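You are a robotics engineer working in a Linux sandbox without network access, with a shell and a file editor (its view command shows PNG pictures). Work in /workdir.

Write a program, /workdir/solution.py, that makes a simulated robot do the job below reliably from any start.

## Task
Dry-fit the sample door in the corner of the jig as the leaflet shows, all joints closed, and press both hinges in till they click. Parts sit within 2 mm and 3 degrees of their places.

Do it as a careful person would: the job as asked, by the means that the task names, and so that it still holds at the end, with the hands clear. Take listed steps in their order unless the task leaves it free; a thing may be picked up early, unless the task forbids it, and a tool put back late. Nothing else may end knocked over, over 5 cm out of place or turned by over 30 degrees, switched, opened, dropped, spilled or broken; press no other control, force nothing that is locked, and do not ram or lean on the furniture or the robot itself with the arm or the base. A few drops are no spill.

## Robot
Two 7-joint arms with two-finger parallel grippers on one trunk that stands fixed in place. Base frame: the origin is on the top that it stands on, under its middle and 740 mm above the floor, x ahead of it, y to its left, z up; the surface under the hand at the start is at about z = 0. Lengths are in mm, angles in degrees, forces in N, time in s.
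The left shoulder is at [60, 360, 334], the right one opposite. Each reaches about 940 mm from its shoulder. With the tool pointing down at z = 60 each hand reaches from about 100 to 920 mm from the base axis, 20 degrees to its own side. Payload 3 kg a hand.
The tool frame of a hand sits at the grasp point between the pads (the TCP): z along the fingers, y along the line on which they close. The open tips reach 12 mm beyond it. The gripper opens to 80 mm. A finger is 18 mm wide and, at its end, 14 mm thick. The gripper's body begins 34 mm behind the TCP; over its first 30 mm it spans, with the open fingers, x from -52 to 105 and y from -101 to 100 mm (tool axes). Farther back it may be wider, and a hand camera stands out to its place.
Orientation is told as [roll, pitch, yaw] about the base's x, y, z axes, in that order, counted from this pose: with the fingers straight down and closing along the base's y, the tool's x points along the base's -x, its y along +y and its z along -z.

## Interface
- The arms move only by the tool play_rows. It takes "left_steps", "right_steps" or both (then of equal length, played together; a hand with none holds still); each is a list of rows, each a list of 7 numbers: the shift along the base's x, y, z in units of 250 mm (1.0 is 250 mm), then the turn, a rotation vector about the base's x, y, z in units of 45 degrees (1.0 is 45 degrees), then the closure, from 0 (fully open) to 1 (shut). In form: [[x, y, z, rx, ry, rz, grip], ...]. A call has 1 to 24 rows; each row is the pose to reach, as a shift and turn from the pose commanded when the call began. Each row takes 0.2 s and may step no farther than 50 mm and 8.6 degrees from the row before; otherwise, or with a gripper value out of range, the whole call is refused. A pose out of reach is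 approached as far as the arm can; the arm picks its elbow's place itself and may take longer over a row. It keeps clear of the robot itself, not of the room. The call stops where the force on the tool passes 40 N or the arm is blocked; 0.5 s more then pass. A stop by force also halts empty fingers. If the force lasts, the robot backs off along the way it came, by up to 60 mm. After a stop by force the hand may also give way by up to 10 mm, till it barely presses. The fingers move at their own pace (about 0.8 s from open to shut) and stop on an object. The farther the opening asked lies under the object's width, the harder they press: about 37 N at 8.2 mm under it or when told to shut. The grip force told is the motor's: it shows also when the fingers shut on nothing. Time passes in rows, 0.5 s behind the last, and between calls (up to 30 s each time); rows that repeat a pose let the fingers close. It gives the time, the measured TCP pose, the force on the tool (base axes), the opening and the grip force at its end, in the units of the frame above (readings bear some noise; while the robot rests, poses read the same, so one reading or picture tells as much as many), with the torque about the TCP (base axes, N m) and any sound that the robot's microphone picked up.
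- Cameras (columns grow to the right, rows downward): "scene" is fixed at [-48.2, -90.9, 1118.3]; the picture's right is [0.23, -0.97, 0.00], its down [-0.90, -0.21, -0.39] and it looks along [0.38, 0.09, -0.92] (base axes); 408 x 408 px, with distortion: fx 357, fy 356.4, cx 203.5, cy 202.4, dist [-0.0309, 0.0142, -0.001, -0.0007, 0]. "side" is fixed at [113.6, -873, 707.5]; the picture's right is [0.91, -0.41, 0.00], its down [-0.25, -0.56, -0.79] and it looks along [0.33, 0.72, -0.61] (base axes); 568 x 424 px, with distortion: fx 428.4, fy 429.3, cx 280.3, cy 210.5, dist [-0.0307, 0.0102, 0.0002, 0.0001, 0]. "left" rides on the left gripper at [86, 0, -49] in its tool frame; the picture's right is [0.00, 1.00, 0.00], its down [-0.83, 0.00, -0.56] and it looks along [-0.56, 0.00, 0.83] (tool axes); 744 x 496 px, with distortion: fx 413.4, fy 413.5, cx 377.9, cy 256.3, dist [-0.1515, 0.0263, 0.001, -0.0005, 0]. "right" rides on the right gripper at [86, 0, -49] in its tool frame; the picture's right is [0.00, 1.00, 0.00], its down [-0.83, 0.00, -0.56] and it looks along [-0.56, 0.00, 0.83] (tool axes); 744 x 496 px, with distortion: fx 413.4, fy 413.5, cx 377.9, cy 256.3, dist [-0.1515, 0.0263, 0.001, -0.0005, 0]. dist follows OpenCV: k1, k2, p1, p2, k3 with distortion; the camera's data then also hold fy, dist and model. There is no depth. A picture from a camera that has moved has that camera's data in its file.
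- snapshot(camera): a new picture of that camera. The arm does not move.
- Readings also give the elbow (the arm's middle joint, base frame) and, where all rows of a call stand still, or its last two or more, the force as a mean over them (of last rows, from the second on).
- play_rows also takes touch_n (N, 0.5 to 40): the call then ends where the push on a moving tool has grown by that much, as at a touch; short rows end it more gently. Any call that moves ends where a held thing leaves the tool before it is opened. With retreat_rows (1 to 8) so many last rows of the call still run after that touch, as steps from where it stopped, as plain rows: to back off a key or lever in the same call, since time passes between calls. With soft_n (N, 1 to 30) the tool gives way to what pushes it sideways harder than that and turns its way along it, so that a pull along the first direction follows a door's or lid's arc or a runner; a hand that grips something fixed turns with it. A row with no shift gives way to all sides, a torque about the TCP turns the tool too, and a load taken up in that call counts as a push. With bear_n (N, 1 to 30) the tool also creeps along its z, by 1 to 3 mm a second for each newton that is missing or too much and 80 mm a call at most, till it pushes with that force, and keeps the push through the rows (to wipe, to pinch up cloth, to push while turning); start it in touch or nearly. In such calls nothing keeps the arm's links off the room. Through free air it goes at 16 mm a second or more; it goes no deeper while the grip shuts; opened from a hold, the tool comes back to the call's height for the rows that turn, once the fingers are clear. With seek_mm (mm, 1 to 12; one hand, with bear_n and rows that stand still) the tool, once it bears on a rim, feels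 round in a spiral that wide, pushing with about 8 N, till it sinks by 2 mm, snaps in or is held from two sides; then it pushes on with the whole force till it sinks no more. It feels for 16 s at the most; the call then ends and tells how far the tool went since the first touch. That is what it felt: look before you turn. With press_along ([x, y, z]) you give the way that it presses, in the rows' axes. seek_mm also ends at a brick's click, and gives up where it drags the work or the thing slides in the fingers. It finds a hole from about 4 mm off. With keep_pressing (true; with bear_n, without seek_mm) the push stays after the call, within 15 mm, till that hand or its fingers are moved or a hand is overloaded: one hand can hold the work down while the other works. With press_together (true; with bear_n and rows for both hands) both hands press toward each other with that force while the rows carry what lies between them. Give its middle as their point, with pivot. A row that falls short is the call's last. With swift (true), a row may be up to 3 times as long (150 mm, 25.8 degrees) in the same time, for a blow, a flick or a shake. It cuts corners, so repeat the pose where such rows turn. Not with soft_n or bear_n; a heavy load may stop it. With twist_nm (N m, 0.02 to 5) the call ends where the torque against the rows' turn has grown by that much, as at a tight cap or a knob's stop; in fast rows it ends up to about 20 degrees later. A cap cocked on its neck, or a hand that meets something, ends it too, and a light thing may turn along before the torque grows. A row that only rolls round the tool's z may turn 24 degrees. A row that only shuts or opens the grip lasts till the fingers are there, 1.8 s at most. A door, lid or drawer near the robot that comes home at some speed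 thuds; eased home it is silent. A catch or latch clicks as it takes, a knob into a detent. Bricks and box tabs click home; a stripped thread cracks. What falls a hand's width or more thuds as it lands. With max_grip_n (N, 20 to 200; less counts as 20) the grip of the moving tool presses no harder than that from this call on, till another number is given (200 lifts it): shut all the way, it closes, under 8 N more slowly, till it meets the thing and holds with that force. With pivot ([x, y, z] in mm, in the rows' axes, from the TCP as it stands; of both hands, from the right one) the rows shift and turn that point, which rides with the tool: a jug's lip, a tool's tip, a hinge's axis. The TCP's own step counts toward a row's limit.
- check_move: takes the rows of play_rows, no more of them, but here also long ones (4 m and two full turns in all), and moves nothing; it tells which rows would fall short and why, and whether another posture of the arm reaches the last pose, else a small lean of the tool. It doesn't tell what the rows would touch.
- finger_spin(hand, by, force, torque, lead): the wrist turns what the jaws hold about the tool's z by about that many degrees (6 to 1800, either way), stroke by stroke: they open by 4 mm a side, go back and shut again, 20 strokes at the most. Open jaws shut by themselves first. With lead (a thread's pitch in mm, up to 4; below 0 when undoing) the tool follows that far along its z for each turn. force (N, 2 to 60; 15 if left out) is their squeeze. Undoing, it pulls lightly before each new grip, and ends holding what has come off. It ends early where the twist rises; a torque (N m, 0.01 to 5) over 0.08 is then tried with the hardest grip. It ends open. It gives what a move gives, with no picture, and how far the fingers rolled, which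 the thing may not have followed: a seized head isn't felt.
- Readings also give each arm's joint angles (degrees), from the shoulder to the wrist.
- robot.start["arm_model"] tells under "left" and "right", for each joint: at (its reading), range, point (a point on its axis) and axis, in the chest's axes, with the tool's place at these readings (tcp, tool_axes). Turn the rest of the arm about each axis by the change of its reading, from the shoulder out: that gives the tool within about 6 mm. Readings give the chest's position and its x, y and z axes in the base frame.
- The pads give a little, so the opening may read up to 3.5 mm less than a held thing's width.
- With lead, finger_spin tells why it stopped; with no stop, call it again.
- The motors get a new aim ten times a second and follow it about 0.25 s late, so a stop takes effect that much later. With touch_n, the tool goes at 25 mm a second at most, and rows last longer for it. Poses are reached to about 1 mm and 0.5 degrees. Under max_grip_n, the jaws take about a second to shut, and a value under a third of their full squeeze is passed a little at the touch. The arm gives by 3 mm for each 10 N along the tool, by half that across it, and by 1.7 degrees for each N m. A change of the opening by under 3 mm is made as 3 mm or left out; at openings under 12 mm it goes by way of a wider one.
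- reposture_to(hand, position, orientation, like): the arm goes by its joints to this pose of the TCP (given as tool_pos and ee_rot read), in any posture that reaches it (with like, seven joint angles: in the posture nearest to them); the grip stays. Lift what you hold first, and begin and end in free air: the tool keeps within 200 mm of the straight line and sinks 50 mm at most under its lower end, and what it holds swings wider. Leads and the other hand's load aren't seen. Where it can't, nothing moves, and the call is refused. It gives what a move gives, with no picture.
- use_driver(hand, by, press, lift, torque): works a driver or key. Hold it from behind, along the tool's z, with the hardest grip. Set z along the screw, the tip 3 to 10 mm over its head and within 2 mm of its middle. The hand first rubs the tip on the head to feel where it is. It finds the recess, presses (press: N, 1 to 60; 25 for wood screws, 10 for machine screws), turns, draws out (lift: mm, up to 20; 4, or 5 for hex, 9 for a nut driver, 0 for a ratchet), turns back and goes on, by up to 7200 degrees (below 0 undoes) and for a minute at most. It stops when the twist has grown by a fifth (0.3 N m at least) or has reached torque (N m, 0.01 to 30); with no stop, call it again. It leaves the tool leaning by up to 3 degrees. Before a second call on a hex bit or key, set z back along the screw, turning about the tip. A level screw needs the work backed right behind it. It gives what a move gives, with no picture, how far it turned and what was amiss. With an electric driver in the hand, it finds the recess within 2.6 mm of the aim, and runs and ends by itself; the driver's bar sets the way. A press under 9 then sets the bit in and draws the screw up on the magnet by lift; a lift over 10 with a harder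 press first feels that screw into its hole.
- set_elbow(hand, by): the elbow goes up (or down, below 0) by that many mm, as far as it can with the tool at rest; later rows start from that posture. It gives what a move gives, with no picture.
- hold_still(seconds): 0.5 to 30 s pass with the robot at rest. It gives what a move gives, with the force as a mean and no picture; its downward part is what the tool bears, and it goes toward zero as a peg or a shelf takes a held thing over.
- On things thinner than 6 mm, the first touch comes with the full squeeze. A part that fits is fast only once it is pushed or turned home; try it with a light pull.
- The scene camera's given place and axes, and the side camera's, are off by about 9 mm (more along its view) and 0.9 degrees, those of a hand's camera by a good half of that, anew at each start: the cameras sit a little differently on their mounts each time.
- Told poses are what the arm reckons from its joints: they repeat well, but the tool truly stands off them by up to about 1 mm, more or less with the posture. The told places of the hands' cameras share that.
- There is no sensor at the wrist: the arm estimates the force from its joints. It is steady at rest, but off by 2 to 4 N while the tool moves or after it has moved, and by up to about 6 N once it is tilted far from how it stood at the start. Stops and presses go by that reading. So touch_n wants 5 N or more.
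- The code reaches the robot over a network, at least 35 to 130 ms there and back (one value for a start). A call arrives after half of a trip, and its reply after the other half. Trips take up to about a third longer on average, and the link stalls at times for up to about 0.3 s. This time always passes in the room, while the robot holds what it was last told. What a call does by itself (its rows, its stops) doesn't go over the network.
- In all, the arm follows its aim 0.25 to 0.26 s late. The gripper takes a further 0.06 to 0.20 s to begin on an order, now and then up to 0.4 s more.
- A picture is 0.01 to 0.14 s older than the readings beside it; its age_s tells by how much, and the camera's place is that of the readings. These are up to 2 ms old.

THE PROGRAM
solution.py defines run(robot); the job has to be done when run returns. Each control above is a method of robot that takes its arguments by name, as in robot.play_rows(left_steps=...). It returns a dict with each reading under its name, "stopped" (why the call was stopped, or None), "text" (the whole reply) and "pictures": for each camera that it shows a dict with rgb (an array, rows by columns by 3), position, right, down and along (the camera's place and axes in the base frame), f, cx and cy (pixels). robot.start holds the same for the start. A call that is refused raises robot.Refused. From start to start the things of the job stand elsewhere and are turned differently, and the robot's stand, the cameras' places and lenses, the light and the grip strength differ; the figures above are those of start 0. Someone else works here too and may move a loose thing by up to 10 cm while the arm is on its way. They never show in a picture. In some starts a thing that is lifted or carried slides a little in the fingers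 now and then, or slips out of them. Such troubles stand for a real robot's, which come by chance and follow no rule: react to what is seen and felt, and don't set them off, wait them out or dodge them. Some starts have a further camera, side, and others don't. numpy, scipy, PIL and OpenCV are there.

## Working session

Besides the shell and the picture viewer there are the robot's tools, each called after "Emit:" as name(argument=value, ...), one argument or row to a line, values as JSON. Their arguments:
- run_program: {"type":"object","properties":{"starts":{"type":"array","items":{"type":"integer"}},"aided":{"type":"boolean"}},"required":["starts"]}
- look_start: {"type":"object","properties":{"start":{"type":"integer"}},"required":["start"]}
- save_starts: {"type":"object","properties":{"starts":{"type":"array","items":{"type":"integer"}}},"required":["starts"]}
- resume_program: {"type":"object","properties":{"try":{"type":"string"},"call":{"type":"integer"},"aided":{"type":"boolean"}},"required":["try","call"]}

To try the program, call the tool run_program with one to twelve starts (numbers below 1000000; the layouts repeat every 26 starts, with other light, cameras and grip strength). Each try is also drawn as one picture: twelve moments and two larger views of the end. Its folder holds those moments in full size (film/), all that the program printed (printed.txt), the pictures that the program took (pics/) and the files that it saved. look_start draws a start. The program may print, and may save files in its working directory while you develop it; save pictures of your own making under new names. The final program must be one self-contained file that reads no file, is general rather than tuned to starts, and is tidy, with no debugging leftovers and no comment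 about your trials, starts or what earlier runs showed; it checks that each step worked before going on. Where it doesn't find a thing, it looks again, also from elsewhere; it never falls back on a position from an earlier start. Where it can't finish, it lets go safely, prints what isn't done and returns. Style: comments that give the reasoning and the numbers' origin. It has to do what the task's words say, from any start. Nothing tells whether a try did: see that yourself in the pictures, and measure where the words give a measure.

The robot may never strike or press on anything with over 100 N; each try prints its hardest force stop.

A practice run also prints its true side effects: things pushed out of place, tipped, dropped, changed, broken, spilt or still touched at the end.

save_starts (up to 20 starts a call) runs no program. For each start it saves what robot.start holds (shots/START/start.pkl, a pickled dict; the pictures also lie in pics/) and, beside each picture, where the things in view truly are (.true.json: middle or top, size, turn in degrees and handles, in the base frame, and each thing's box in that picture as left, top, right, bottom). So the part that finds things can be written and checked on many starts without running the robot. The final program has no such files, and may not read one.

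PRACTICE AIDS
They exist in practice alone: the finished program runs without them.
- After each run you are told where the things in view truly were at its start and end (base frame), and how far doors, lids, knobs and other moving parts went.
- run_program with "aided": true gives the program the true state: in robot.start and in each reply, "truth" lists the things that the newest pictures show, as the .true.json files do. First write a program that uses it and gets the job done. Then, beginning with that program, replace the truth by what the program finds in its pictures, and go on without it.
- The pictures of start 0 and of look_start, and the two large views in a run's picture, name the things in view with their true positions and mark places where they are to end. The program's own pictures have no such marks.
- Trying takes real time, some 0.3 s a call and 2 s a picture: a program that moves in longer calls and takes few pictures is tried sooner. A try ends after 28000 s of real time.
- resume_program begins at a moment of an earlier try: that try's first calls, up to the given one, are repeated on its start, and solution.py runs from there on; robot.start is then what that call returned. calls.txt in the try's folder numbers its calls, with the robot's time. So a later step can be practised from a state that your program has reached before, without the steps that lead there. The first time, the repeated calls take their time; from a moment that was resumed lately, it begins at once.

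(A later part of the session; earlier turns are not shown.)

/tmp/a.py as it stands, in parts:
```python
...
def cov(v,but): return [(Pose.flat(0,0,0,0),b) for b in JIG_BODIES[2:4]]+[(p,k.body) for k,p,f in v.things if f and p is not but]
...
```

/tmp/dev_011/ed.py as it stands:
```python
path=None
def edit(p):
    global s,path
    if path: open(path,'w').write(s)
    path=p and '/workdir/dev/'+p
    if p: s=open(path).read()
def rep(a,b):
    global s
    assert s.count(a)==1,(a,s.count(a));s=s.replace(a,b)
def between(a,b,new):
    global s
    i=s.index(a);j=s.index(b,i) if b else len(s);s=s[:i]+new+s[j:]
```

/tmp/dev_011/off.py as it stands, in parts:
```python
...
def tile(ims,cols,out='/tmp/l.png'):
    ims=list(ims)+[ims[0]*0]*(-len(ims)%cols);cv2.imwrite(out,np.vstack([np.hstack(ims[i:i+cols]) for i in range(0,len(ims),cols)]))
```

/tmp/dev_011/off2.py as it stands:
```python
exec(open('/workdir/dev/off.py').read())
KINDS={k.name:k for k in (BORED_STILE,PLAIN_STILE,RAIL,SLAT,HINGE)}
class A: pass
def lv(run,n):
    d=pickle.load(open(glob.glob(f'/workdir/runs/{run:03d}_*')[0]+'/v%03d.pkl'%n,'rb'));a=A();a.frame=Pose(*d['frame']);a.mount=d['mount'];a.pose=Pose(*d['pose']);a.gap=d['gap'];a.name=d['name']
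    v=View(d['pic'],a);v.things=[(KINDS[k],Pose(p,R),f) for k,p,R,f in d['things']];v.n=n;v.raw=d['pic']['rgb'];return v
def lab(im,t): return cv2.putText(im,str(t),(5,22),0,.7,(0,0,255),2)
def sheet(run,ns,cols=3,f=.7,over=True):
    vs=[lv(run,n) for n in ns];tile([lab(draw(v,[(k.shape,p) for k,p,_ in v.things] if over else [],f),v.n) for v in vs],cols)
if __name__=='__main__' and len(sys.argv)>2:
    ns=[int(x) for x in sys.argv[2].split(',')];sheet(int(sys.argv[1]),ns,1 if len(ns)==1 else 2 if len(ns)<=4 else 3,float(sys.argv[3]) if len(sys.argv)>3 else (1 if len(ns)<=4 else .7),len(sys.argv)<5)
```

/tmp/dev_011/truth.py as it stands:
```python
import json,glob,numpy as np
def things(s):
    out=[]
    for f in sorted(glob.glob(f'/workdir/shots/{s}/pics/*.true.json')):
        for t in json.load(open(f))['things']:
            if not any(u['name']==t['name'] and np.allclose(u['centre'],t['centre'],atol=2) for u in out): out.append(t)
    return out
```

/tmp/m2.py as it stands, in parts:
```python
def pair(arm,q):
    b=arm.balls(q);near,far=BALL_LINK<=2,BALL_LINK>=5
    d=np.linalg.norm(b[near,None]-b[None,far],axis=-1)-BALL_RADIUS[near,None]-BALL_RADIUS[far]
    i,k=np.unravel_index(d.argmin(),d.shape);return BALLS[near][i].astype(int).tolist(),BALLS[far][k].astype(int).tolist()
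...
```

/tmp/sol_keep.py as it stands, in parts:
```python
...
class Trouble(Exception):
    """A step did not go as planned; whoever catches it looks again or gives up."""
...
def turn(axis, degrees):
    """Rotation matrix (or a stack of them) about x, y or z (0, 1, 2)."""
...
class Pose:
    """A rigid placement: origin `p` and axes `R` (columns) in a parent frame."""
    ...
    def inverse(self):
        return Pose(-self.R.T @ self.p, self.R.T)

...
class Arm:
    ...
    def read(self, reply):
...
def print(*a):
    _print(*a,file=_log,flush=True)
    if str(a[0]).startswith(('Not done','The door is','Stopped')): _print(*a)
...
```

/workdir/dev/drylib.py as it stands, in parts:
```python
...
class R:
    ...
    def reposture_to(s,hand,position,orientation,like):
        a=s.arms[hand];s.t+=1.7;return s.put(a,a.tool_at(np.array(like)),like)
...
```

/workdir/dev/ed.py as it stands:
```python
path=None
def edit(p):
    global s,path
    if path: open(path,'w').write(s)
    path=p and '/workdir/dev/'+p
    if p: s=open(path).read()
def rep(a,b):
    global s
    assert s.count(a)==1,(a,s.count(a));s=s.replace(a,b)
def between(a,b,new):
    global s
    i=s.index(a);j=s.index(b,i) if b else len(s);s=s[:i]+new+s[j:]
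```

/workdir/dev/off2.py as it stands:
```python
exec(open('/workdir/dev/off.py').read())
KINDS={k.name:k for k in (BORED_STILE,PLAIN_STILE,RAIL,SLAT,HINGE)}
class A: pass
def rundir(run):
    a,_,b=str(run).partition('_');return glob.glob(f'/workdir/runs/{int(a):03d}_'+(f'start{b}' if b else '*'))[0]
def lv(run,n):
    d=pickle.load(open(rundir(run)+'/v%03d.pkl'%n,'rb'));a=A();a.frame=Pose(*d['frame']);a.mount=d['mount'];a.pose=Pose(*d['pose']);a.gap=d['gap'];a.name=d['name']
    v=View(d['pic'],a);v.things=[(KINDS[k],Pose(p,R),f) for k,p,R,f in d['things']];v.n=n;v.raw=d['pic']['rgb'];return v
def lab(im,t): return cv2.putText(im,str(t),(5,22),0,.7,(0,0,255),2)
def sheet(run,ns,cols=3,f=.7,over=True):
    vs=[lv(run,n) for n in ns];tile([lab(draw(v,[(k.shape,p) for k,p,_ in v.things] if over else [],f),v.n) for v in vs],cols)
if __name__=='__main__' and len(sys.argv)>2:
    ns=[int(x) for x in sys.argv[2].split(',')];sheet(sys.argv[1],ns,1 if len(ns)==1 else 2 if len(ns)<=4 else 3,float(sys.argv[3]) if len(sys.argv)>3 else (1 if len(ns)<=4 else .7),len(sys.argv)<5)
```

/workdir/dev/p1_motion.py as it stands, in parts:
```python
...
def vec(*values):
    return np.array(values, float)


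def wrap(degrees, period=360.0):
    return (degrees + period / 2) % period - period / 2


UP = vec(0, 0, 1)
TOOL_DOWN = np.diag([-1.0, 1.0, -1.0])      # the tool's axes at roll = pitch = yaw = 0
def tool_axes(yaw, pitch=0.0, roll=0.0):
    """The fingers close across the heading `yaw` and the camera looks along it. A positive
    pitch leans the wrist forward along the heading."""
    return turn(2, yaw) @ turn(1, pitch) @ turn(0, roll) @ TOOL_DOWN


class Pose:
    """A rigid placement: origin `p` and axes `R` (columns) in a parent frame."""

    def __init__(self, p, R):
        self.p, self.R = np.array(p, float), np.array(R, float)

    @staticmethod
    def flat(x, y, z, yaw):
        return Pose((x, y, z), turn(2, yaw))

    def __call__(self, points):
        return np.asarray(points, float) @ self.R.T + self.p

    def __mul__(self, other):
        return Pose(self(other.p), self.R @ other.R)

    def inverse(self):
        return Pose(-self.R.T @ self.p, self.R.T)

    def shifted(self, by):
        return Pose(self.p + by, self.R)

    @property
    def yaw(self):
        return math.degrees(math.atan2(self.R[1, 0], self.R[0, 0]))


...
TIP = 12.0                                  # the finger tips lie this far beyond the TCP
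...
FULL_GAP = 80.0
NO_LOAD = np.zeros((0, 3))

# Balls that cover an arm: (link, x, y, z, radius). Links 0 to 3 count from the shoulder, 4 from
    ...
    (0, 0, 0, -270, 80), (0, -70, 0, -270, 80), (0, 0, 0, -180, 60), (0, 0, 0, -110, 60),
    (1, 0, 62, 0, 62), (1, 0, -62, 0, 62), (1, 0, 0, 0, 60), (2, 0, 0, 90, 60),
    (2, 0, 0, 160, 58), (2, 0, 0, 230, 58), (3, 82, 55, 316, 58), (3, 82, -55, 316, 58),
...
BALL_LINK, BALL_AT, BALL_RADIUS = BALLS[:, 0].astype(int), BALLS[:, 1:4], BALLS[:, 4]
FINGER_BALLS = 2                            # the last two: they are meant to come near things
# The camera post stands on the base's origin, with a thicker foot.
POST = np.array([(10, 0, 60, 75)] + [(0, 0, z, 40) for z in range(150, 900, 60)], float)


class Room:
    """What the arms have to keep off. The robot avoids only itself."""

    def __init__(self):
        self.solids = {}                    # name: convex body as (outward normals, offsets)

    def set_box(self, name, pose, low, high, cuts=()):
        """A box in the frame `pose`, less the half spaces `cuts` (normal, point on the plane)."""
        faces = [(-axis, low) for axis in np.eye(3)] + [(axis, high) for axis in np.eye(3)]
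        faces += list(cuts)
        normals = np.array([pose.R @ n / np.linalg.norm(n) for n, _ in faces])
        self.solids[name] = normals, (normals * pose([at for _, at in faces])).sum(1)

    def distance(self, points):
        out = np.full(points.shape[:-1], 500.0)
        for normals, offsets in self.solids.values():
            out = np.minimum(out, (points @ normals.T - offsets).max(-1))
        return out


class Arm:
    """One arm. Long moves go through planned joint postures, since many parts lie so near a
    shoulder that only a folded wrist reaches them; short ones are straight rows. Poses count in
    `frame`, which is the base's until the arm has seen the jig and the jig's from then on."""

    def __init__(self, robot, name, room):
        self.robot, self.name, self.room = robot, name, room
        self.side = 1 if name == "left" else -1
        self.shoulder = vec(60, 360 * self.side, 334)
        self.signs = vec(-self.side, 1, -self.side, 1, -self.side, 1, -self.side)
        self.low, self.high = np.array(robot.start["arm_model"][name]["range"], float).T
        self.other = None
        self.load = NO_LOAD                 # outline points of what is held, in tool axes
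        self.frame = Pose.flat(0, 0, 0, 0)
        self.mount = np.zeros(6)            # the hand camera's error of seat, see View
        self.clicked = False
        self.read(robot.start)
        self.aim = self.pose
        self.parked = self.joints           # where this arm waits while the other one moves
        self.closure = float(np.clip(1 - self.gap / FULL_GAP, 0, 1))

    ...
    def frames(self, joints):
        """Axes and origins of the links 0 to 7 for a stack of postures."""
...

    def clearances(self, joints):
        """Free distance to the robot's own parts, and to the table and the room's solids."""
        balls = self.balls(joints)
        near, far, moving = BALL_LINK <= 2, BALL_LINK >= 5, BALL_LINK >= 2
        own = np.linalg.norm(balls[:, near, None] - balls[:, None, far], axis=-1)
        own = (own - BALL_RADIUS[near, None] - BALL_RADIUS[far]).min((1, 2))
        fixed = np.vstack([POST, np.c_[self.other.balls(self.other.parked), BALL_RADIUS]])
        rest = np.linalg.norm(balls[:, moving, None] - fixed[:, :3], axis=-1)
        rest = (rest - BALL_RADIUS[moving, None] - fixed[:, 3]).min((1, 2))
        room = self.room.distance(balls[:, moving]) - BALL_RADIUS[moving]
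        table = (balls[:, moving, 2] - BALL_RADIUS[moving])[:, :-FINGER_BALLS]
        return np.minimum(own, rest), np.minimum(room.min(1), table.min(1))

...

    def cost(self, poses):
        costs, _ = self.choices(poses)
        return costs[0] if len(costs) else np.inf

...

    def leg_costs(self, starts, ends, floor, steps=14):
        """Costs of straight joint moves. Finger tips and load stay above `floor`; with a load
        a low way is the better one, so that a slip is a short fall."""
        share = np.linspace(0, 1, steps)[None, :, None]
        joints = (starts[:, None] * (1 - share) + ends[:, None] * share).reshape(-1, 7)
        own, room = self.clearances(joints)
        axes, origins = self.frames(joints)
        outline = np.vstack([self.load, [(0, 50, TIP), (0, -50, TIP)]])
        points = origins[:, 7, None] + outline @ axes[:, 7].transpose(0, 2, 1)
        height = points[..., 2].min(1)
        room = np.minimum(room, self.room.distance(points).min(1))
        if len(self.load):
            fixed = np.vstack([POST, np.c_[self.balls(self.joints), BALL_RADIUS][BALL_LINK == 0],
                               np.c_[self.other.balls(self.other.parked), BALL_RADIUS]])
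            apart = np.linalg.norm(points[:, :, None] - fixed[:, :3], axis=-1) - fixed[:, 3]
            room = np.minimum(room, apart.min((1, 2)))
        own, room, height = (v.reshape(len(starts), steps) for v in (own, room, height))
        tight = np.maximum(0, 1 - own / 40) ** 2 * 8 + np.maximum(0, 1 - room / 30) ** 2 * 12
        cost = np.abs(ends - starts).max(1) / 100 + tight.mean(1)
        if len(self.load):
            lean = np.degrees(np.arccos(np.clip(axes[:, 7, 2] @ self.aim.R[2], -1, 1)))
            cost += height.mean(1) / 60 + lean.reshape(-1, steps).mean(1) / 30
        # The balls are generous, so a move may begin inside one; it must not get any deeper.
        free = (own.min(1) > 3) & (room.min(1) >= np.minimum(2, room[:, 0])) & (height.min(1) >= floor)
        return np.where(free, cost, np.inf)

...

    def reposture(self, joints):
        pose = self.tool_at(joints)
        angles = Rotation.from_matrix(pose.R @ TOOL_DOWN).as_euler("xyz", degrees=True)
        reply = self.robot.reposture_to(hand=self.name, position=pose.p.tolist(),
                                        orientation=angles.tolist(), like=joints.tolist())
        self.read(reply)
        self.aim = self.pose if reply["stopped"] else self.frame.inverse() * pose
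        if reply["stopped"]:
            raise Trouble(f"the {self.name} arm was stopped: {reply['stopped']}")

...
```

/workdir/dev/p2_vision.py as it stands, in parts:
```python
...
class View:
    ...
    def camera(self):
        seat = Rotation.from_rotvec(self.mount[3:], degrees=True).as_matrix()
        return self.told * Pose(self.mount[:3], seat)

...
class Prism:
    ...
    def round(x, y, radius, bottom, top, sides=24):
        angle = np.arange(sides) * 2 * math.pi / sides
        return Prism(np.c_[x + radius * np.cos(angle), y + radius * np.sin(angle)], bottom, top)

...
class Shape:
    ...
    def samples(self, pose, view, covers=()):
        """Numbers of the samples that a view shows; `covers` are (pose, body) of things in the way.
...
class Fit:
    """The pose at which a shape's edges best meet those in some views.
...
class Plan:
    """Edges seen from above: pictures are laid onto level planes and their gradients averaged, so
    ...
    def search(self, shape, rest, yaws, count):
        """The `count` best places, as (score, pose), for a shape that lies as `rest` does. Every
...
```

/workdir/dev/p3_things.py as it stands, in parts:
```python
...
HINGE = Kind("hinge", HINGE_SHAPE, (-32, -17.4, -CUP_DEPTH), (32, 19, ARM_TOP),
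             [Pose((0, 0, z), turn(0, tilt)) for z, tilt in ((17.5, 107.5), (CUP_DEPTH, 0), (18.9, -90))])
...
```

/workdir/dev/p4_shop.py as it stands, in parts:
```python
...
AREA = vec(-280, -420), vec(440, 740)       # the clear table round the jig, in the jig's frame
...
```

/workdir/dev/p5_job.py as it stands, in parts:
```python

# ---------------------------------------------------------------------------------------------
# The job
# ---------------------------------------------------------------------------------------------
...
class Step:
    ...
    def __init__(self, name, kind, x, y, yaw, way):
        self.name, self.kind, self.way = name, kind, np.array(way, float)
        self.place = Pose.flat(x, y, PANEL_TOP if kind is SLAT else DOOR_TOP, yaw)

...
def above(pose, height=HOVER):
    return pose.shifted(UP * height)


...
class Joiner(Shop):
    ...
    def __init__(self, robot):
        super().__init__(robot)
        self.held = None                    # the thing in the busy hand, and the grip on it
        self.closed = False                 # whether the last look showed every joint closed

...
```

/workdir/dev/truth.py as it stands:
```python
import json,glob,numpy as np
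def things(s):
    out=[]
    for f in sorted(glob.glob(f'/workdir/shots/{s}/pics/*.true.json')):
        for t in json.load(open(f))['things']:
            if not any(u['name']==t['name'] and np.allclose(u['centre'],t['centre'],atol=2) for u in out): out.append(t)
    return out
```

```bash
cd /workdir; cat > /tmp/b.py <<'E'
exec(open('/tmp/a.py').read());exec(open('/workdir/dev/truth.py').read())
for r in sys.argv[1:]:
    S=int(r.split('_')[1])%26;vs=[lv(r,n) for n in (16,17,18,19)];fr=vs[-1].arm.frame
    tr=[fr.inverse()(np.array(t['centre'])) for t in things(S) if t['name']=='cup hinge']
    plan=Plan(vs,*AREA,2.5);out=[]
    for ri,rest in enumerate(HINGE.rests):
        for score,pose in plan.search(HINGE.shape,rest,range(0,360,6),8):
            v=max(vs,key=lambda v:len(HINGE.shape.samples(pose,v))/np.linalg.norm(v.camera.p-pose.p))
            f1=Fit(HINGE.shape,pose,vs,covers=cov(vs[0],None),reaches=(6,4,2))
            f2=max((Fit(HINGE.shape,Pose(pose.p+s,turn(2,0)@pose.R),[v],covers=cov(vs[0],None),reaches=(4,3,2)) for s in ((2,0,0),(-2,0,0),(0,2,0),(0,-2,0))),key=lambda f:f.worth)
            d=[np.linalg.norm((f2.pose((0,0,30))-t)[:2]) for t in tr]
            out.append((score*(f1.share+f1.worst),score*(f2.share+f2.worst),f2.share,score,np.argmin(d) if min(d)<6 and ri==0 else -1 if min(d)>40 else -2))
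    s=r
    for c in range(4):
        s+=' | '+' '.join('%.2f'%max([o[c] for o in out if o[4]==k],default=0) for k in (0,1,-1,-2))
    print(s)
E
export OMP_NUM_THREADS=1; python3 /tmp/b.py 16_5{2,3,4,5,6,7} & python3 /tmp/b.py 16_5{8,9} 16_6{0,1,2,3}; wait
```

```text
16_58 | 0.61 0.69 0.21 0.27 | 0.71 0.69 0.22 0.28 | 0.78 0.71 0.34 0.47 | 0.48 0.50 0.37 0.36
16_59 | 0.66 0.34 0.22 0.24 | 0.67 0.46 0.21 0.23 | 0.74 0.70 0.46 0.37 | 0.52 0.46 0.41 0.33
16_60 | 0.73 0.62 0.20 0.21 | 0.72 0.62 0.19 0.19 | 0.72 0.79 0.37 0.51 | 0.60 0.41 0.38 0.32
16_61 | 0.57 0.58 0.15 0.16 | 0.61 0.52 0.18 0.21 | 0.70 0.57 0.37 0.40 | 0.46 0.51 0.37 0.38
16_62 | 0.51 0.44 0.22 0.27 | 0.59 0.46 0.24 0.28 | 0.64 0.68 0.36 0.44 | 0.51 0.36 0.41 0.42
16_63 | 0.44 0.81 0.20 0.19 | 0.51 0.81 0.22 0.24 | 0.66 0.88 0.49 0.49 | 0.40 0.50 0.40 0.35
16_52 | 0.70 0.61 0.25 0.24 | 0.72 0.59 0.25 0.27 | 0.70 0.66 0.42 0.45 | 0.55 0.45 0.37 0.41
16_53 | 0.91 0.66 0.24 0.23 | 0.91 0.66 0.25 0.29 | 0.89 0.88 0.47 0.58 | 0.52 0.39 0.39 0.36
16_54 | 0.68 0.53 0.21 0.18 | 0.68 0.53 0.23 0.18 | 0.71 0.72 0.36 0.43 | 0.52 0.40 0.38 0.30
16_55 | 0.33 0.75 0.29 0.23 | 0.67 0.75 0.29 0.31 | 0.76 0.88 0.45 0.46 | 0.48 0.46 0.43 0.36
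16_56 | 0.24 0.44 0.23 0.17 | 0.40 0.59 0.22 0.28 | 0.66 0.66 0.41 0.45 | 0.32 0.49 0.41 0.32
16_57 | 0.52 1.04 0.16 0.30 | 0.57 1.04 0.26 0.30 | 0.67 0.87 0.35 0.50 | 0.45 0.60 0.42 0.40
```

```bash
cd /workdir; grep -n -B9 -m1 "> take_out" runs/016_start56/log.txt | cut -c1-190; grep -h "fit review" runs/016_start5{2,3,4,7,8,9}/log.txt runs/016_start6{0,1,2}/log.txt | awk '{print $(NF-2)}' | sort | head -20 | tr '\n' ' '; grep -h "fit review" runs/016_start5{2,3,4,7,8,9}/log.txt runs/016_start6{0,1,2}/log.txt | grep -v "s0.[67]" | cut -c1-120 | head -12; grep -c "> search" runs/016_start*/log.txt | tr '\n' ' '
```

```text
754-  fit measure [352] [126.  280.6  36.6] y0.2 t0.4 moved [-3.   5.2  5.6] s0.87 w0.14 k0.76 
755-  side not seen 1
756-  fit measure [353] [129.5 278.1  31. ] y-0.8 t0.0 moved [0.7 1.7 0. ] s0.80 w0.00 k0.53 
757-  side not seen -1
758- groove rail [128.8 276.4  31. ] y-0.2 t0.0 False
759-t1940 second rail offset [0.29, -0.14, 0.0] yaw -0.17  t0.0
760-  fit review [354] [ 27.8 165.2  31. ] y90.2 t0.0 moved [-0.7 12.7  0. ] s0.09 w0.07 k3.16 
761- > search
762-  fit measure [356] [ 28.8 410.2  31. ] y89.4 t0.0 moved [ 0.5 -6.8  0. ] s0.77 w0.50 k0.45 
763: > take_out
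s0.76 runs/016_start52/log.txt:3 runs/016_start53/log.txt:1 runs/016_start54/log.txt:1 runs/016_start55/log.txt:10 runs/016_start56/log.txt:26 runs/016_start57/log.txt:4 runs/016_start58/log.txt:3 runs/016_start59/log.txt:2 runs/016_start60/log.txt:2 runs/016_start61/log.txt:2 runs/016_start62/log.txt:5 runs/016_start63/log.txt:11 
```

```bash
cd /workdir; cat > /tmp/e4.py <<'E'
exec(open('/workdir/dev/ed.py').read())
edit('p1_motion.py')
rep('''class Pose:''','''def tool_angles(axes):
    """Roll, pitch and yaw of a tool's axes."""
    return Rotation.from_matrix(axes @ TOOL_DOWN).as_euler("xyz", degrees=True)


class Pose:''')
rep('''NO_LOAD = np.zeros((0, 3))
''','''FINGER_TIPS = vec(*[(0, y, TIP) for y in range(-54, 55, 27)])      # at any opening
''')
rep("(1, 0, 62, 0, 62), (1, 0, -62, 0, 62),","(1, 0, 62, 0, 72), (1, 0, -62, 0, 72),")
rep('''# The camera post stands''','''OWN_MARGIN = 34.0                           # the robot refuses a posture with less between the balls
# The camera post stands''')
between('''    def __init__(self):
        self.solids''','''    def set_box''','''    def __init__(self):
        self.solids = {}                    # name: convex body as (outward normals, offsets)

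''')
between('''    def distance(self, points):
        out = np.full''','''class Arm''','''    def distance(self, points, passing):
        """The solid named "target" is what the hand goes for: it counts only in `passing`."""
        out = np.full(points.shape[:-1], 500.0)
        for name, (normals, offsets) in self.solids.items():
            if passing or name != "target":
                out = np.minimum(out, (points @ normals.T - offsets).max(-1))
        return out


''')
rep('''        self.load = NO_LOAD                 # outline points of what is held, in tool axes
''','''        self.shunned = np.zeros((0, 7))     # postures that the robot has refused to go to
''')
between('''    def clearances(self, joints):''','''    def cost(self, poses):''','''    def clearances(self, joints, passing=False):
        """Distance to spare from the robot's own parts, and from the table and the room's solids."""
        balls = self.balls(joints)
        near, far, moving = BALL_LINK <= 2, BALL_LINK >= 5, BALL_LINK >= 2
        own = np.linalg.norm(balls[:, near, None] - balls[:, None, far], axis=-1)
        own = (own - BALL_RADIUS[near, None] - BALL_RADIUS[far]).min((1, 2))
        fixed = np.vstack([POST, np.c_[self.other.balls(self.other.parked), BALL_RADIUS]])
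        rest = np.linalg.norm(balls[:, moving, None] - fixed[:, :3], axis=-1)
        rest = (rest - BALL_RADIUS[moving, None] - fixed[:, 3]).min((1, 2))
        room = self.room.distance(balls[:, moving], passing) - BALL_RADIUS[moving]
        table = (balls[:, moving, 2] - BALL_RADIUS[moving])[:, :-FINGER_BALLS]
        return np.minimum(own, rest + 10) - OWN_MARGIN, np.minimum(room.min(1), table.min(1))

    def strain(self, joints):
        """How awkward postures are: near a joint's end or near a collision; inf if impossible."""
        margin = np.minimum(joints - self.low, self.high - joints).min(1)
        out = np.full(len(joints), np.inf)
        ok = margin > 2
        if ok.any():
            own, room = self.clearances(joints[ok])
            cost = (np.maximum(0, 1 - margin[ok] / 16) ** 2 * 12
                    + np.maximum(0, 1 - own / 25) ** 2 * 12
                    + np.maximum(0, 1 - room / 25) ** 2 * 10
                    + (np.abs(joints[ok, None] - self.shunned).max(2) < 15).sum(1) * 8)
            out[ok] = np.where((own > -5) & (room > 3), cost, np.inf)
        return out

    def choices(self, poses):
        """Postures for the first of some nearby poses from which rows reach the others too,
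        as (costs, postures), best first."""
        stack = np.stack([self.postures(pose) for pose in poses])
        swing = np.abs(stack - stack[0]).max((0, 2))
        inside = ((stack > self.low + 2) & (stack < self.high - 2)).all((0, 2)) & (swing < 70)
        stack, swing = stack[:, inside], swing[inside]
        first = stack[0]
        cost = np.max([self.strain(joints) for joints in stack], 0)
        # An upright elbow and an unfolded wrist leave rows the most freedom.
        cost += (first[:, 2] / 70) ** 2 + (first[:, 4] / 110) ** 2 + (swing / 50) ** 2
        cost += np.abs(first - self.joints).max(1) / 200
        order = np.argsort(cost)[:np.isfinite(cost).sum()]
        return cost[order], first[order]

''')
between('''    def leg_costs(''','''    def reposture(self''','''    def leg_costs(self, starts, ends, floor, load, steps=14):
        """Costs of straight joint moves. Finger tips and `load` (points in tool axes, or None) stay
        above `floor`. A load is best kept low and well inside the table's edges, in case it slips."""
        share = np.linspace(0, 1, steps)[None, :, None]
        joints = (starts[:, None] * (1 - share) + ends[:, None] * share).reshape(-1, 7)
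        own, room = self.clearances(joints, passing=True)
        axes, origins = self.frames(joints)
        points = origins[:, 7, None] + with_tips(load) @ axes[:, 7].transpose(0, 2, 1)
        height, risk = points[..., 2].min(1), np.zeros(len(joints))
        room = np.minimum(room, self.room.distance(points, passing=True).min(1))
        if load is not None:
            fixed = np.vstack([POST, np.c_[self.balls(self.joints), BALL_RADIUS][BALL_LINK == 0],
                               np.c_[self.other.balls(self.other.parked), BALL_RADIUS]])
            apart = np.linalg.norm(points[:, :, None] - fixed[:, :3], axis=-1) - fixed[:, 3]
            room = np.minimum(room, apart.min((1, 2)))
            place = self.frame.inverse()(origins[:, 7])[:, :2]
            risk = height / 60 + np.abs(place - np.clip(place, *WELL_INSIDE)).sum(1) / 20
        own, room, height, risk = (v.reshape(len(starts), steps) for v in (own, room, height, risk))
        risk += np.maximum(0, 1 - own / 20) ** 2 * 8 + np.maximum(0, 1 - room / 30) ** 2 * 12
        # The balls are generous, so a move may begin inside one; it must not get any deeper.
        free = ((own.min(1) >= np.minimum(0, own[:, [0, -1]].min(1)) - 2)
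                & (room.min(1) >= np.minimum(2, room[:, 0])) & (height.min(1) >= floor))
        return np.where(free, np.abs(ends - starts).max(1) / 100 + risk.mean(1), np.inf)

    def route(self, goal, floor, load, tries):
        """Postures to pass on the way to `goal`: none, or up to two drawn at random."""
        start = self.joints
        direct = self.leg_costs(start[None], goal[None], floor, load, 40)[0]
        rng = np.random.default_rng(tries)
        if tries == 0 and np.isfinite(direct) and load is None:
            return [goal]
        best, way = (direct if tries == 0 else np.inf), [goal]
        for scatter in (8, 20, 40):
            share = rng.uniform(0, 1, (160, 1))
            vias = start + share * (goal - start) + rng.normal(0, scatter, (160, 7))
            vias = np.clip(vias, self.low + 5, self.high - 5)
            out = self.leg_costs(np.tile(start, (160, 1)), vias, floor, load) + self.strain(vias)
            back = self.leg_costs(vias, np.tile(goal, (160, 1)), floor, load) + self.strain(vias)
            options = [((out[i] + back[i]) * 0.7, [vias[i]]) for i in range(160)]
            if not np.isfinite(out + back).any():
                pairs = list(itertools.product(np.argsort(out)[:12], np.argsort(back)[:12]))
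                middle = self.leg_costs(*(vias[list(k)] for k in zip(*pairs)), floor, load)
                options = [(out[i] + m + back[j], [vias[i], vias[j]])
                           for (i, j), m in zip(pairs, middle)]
            for cost, stops in sorted(options, key=lambda option: option[0])[:5]:
                chain = np.array([start, *stops, goal])
                if cost < best and np.isfinite(self.leg_costs(chain[:-1], chain[1:], floor, load, 40)).all():
                    best, way = cost, stops + [goal]
            if np.isfinite(best):
                return way
        return None

    def easiest_chain(self, layers):
        """One posture from each of a series of `choices`, with small steps between them, as
        (cost, postures). The ends count in full, those passed on the way by a fifth."""
        if not all(len(costs) for costs, _ in layers):
            return np.inf, None
        total, trail = layers[0][0], []
        for (_, before), (costs, postures) in zip(layers, layers[1:]):
            through = total[:, None] + (np.abs(before[:, None] - postures).max(2) / 50) ** 3
            trail.append(through.argmin(0))
            total = through.min(0) + costs * (1 if len(trail) == len(layers) - 1 else 0.2)
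        picks = [total.argmin()]
        for back in trail[::-1]:
            picks.append(back[picks[-1]])
        return total.min(), np.array([postures[k] for (_, postures), k in zip(layers, picks[::-1])])

    def glide(self, start, end, first, last, floor, load):
        """Postures that take a load from one pose to another just above `floor`, as (cost, postures);
        `first` and `last` are the choices at the two ends. The way is straight or one of two bows,
        and the hand turns either way round."""
        best, middle = (np.inf, None), (start.p + end.p) / 2
        angles, change = tool_angles(start.R), wrap(tool_angles(end.R) - tool_angles(start.R))
        spins = [change] + [change - UP * 360 * np.sign(change[2])] * int(abs(change[2]) > 90)
        for bend in (middle, vec(end.p[0], *middle[1:]) + (0, start.p[1] - middle[1], 0), middle + (100, 0, 0)):
            for spin in spins:
                count = math.ceil(max(np.linalg.norm(end.p - start.p) / 110, np.abs(spin).max() / 38, 1))
                layers = [first]
                for share in np.arange(1, count) / count:
                    pose = Pose(start.p * (1 - share) ** 2 + bend * 2 * share * (1 - share) + end.p * share ** 2,
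                                tool_axes(*(angles + spin * share)[::-1]))
                    layers.append(self.choices([above(pose, max(0, floor + 10 - pose(load)[:, 2].min()))]))
                cost, chain = self.easiest_chain(layers + [last])
                if cost < best[0]:
                    cost += self.leg_costs(chain[:-1], chain[1:], floor, load).mean()
                    best = min(best, (cost, chain), key=lambda pair: pair[0])
            if best[0] < first[0][0] + last[0][0] + 5:
                break
        return best

    def follow(self, way):
        """Go through some postures; False if the robot refuses. The path is sent in short pieces,
        so that the robot has no room to choose a way of its own."""
        for stop in way:
            start = self.joints
            pieces = max(1, math.ceil(np.abs(stop - start).max() / 50))
            for k in range(1, pieces + 1):
                try:
                    self.reposture(start + (stop - start) * k / pieces)
                except self.robot.Refused:
                    self.shunned = np.vstack([self.shunned, start + (stop - start) * k / pieces])
                    return False
        return True

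    def travel(self, poses, floor=45.0, load=None, like=None):
        """Go to the first of `poses`, in a posture that suits the others too, or else in `like`."""
        for tries in range(5):
            goals = self.choices(poses)[1] if like is None or tries > 1 else [like]
            if not len(goals):
                break
            lowest = min(floor, *(pose(with_tips(load))[:, 2].min() - 3 for pose in (self.pose, poses[0])))
            way = self.route(goals[0], lowest, load, tries)
            if way and self.follow(way):
                return
            if not way and tries:
                self.shunned = np.vstack([self.shunned, goals[0]])
        raise Trouble(f"the {self.name} arm finds no way to {poses[0].p.round()}")

''')
rep('''        angles = Rotation.from_matrix(pose.R @ TOOL_DOWN).as_euler("xyz", degrees=True)
        reply = self.robot.reposture_to(hand=self.name, position=pose.p.tolist(),
                                        orientation=angles.tolist(), like=joints.tolist())''','''        reply = self.robot.reposture_to(hand=self.name, position=pose.p.tolist(),
                                        orientation=tool_angles(pose.R).tolist(), like=joints.tolist())''')
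rep('''class Room:''','''# The outer parts lie only some 30 mm from the table's edges; this is 100 mm in (jig's frame).
WELL_INSIDE = vec(-140, -240), vec(400, 700)


def with_tips(load):
    return FINGER_TIPS if load is None else np.vstack([load, FINGER_TIPS])


class Room:''')
rep('''for z in range(150, 900, 60)], float)

''','''for z in range(150, 900, 60)], float)
''')
rep('''# ---------------------------------------------------------------------------------------------
# Arms''','''def above(pose, height):
    return pose.shifted(UP * height)


# ---------------------------------------------------------------------------------------------
# Arms''')
edit(None)
E
python3 /tmp/e4.py; grep -n "above(" dev/p5_job.py | grep -v "above([a-z_.]*, " | cut -c1-170
```

```text
139:        return (penalty + (4 - spare) ** 2, [[above(pose), pose] for pose in (tool, goal * grip)],
173:        arm.travel([end, put, above(put)], CARRY_FLOOR)
264:            options.append((float(heading < 180), [[above(tool.shifted(run)), tool.shifted(run), tool, above(tool)]]))
277:        arm.go(above(arm.aim), 35)
371:            later = min(arm.cost([above(tilted), tilted]) for arm in self.arms)
```

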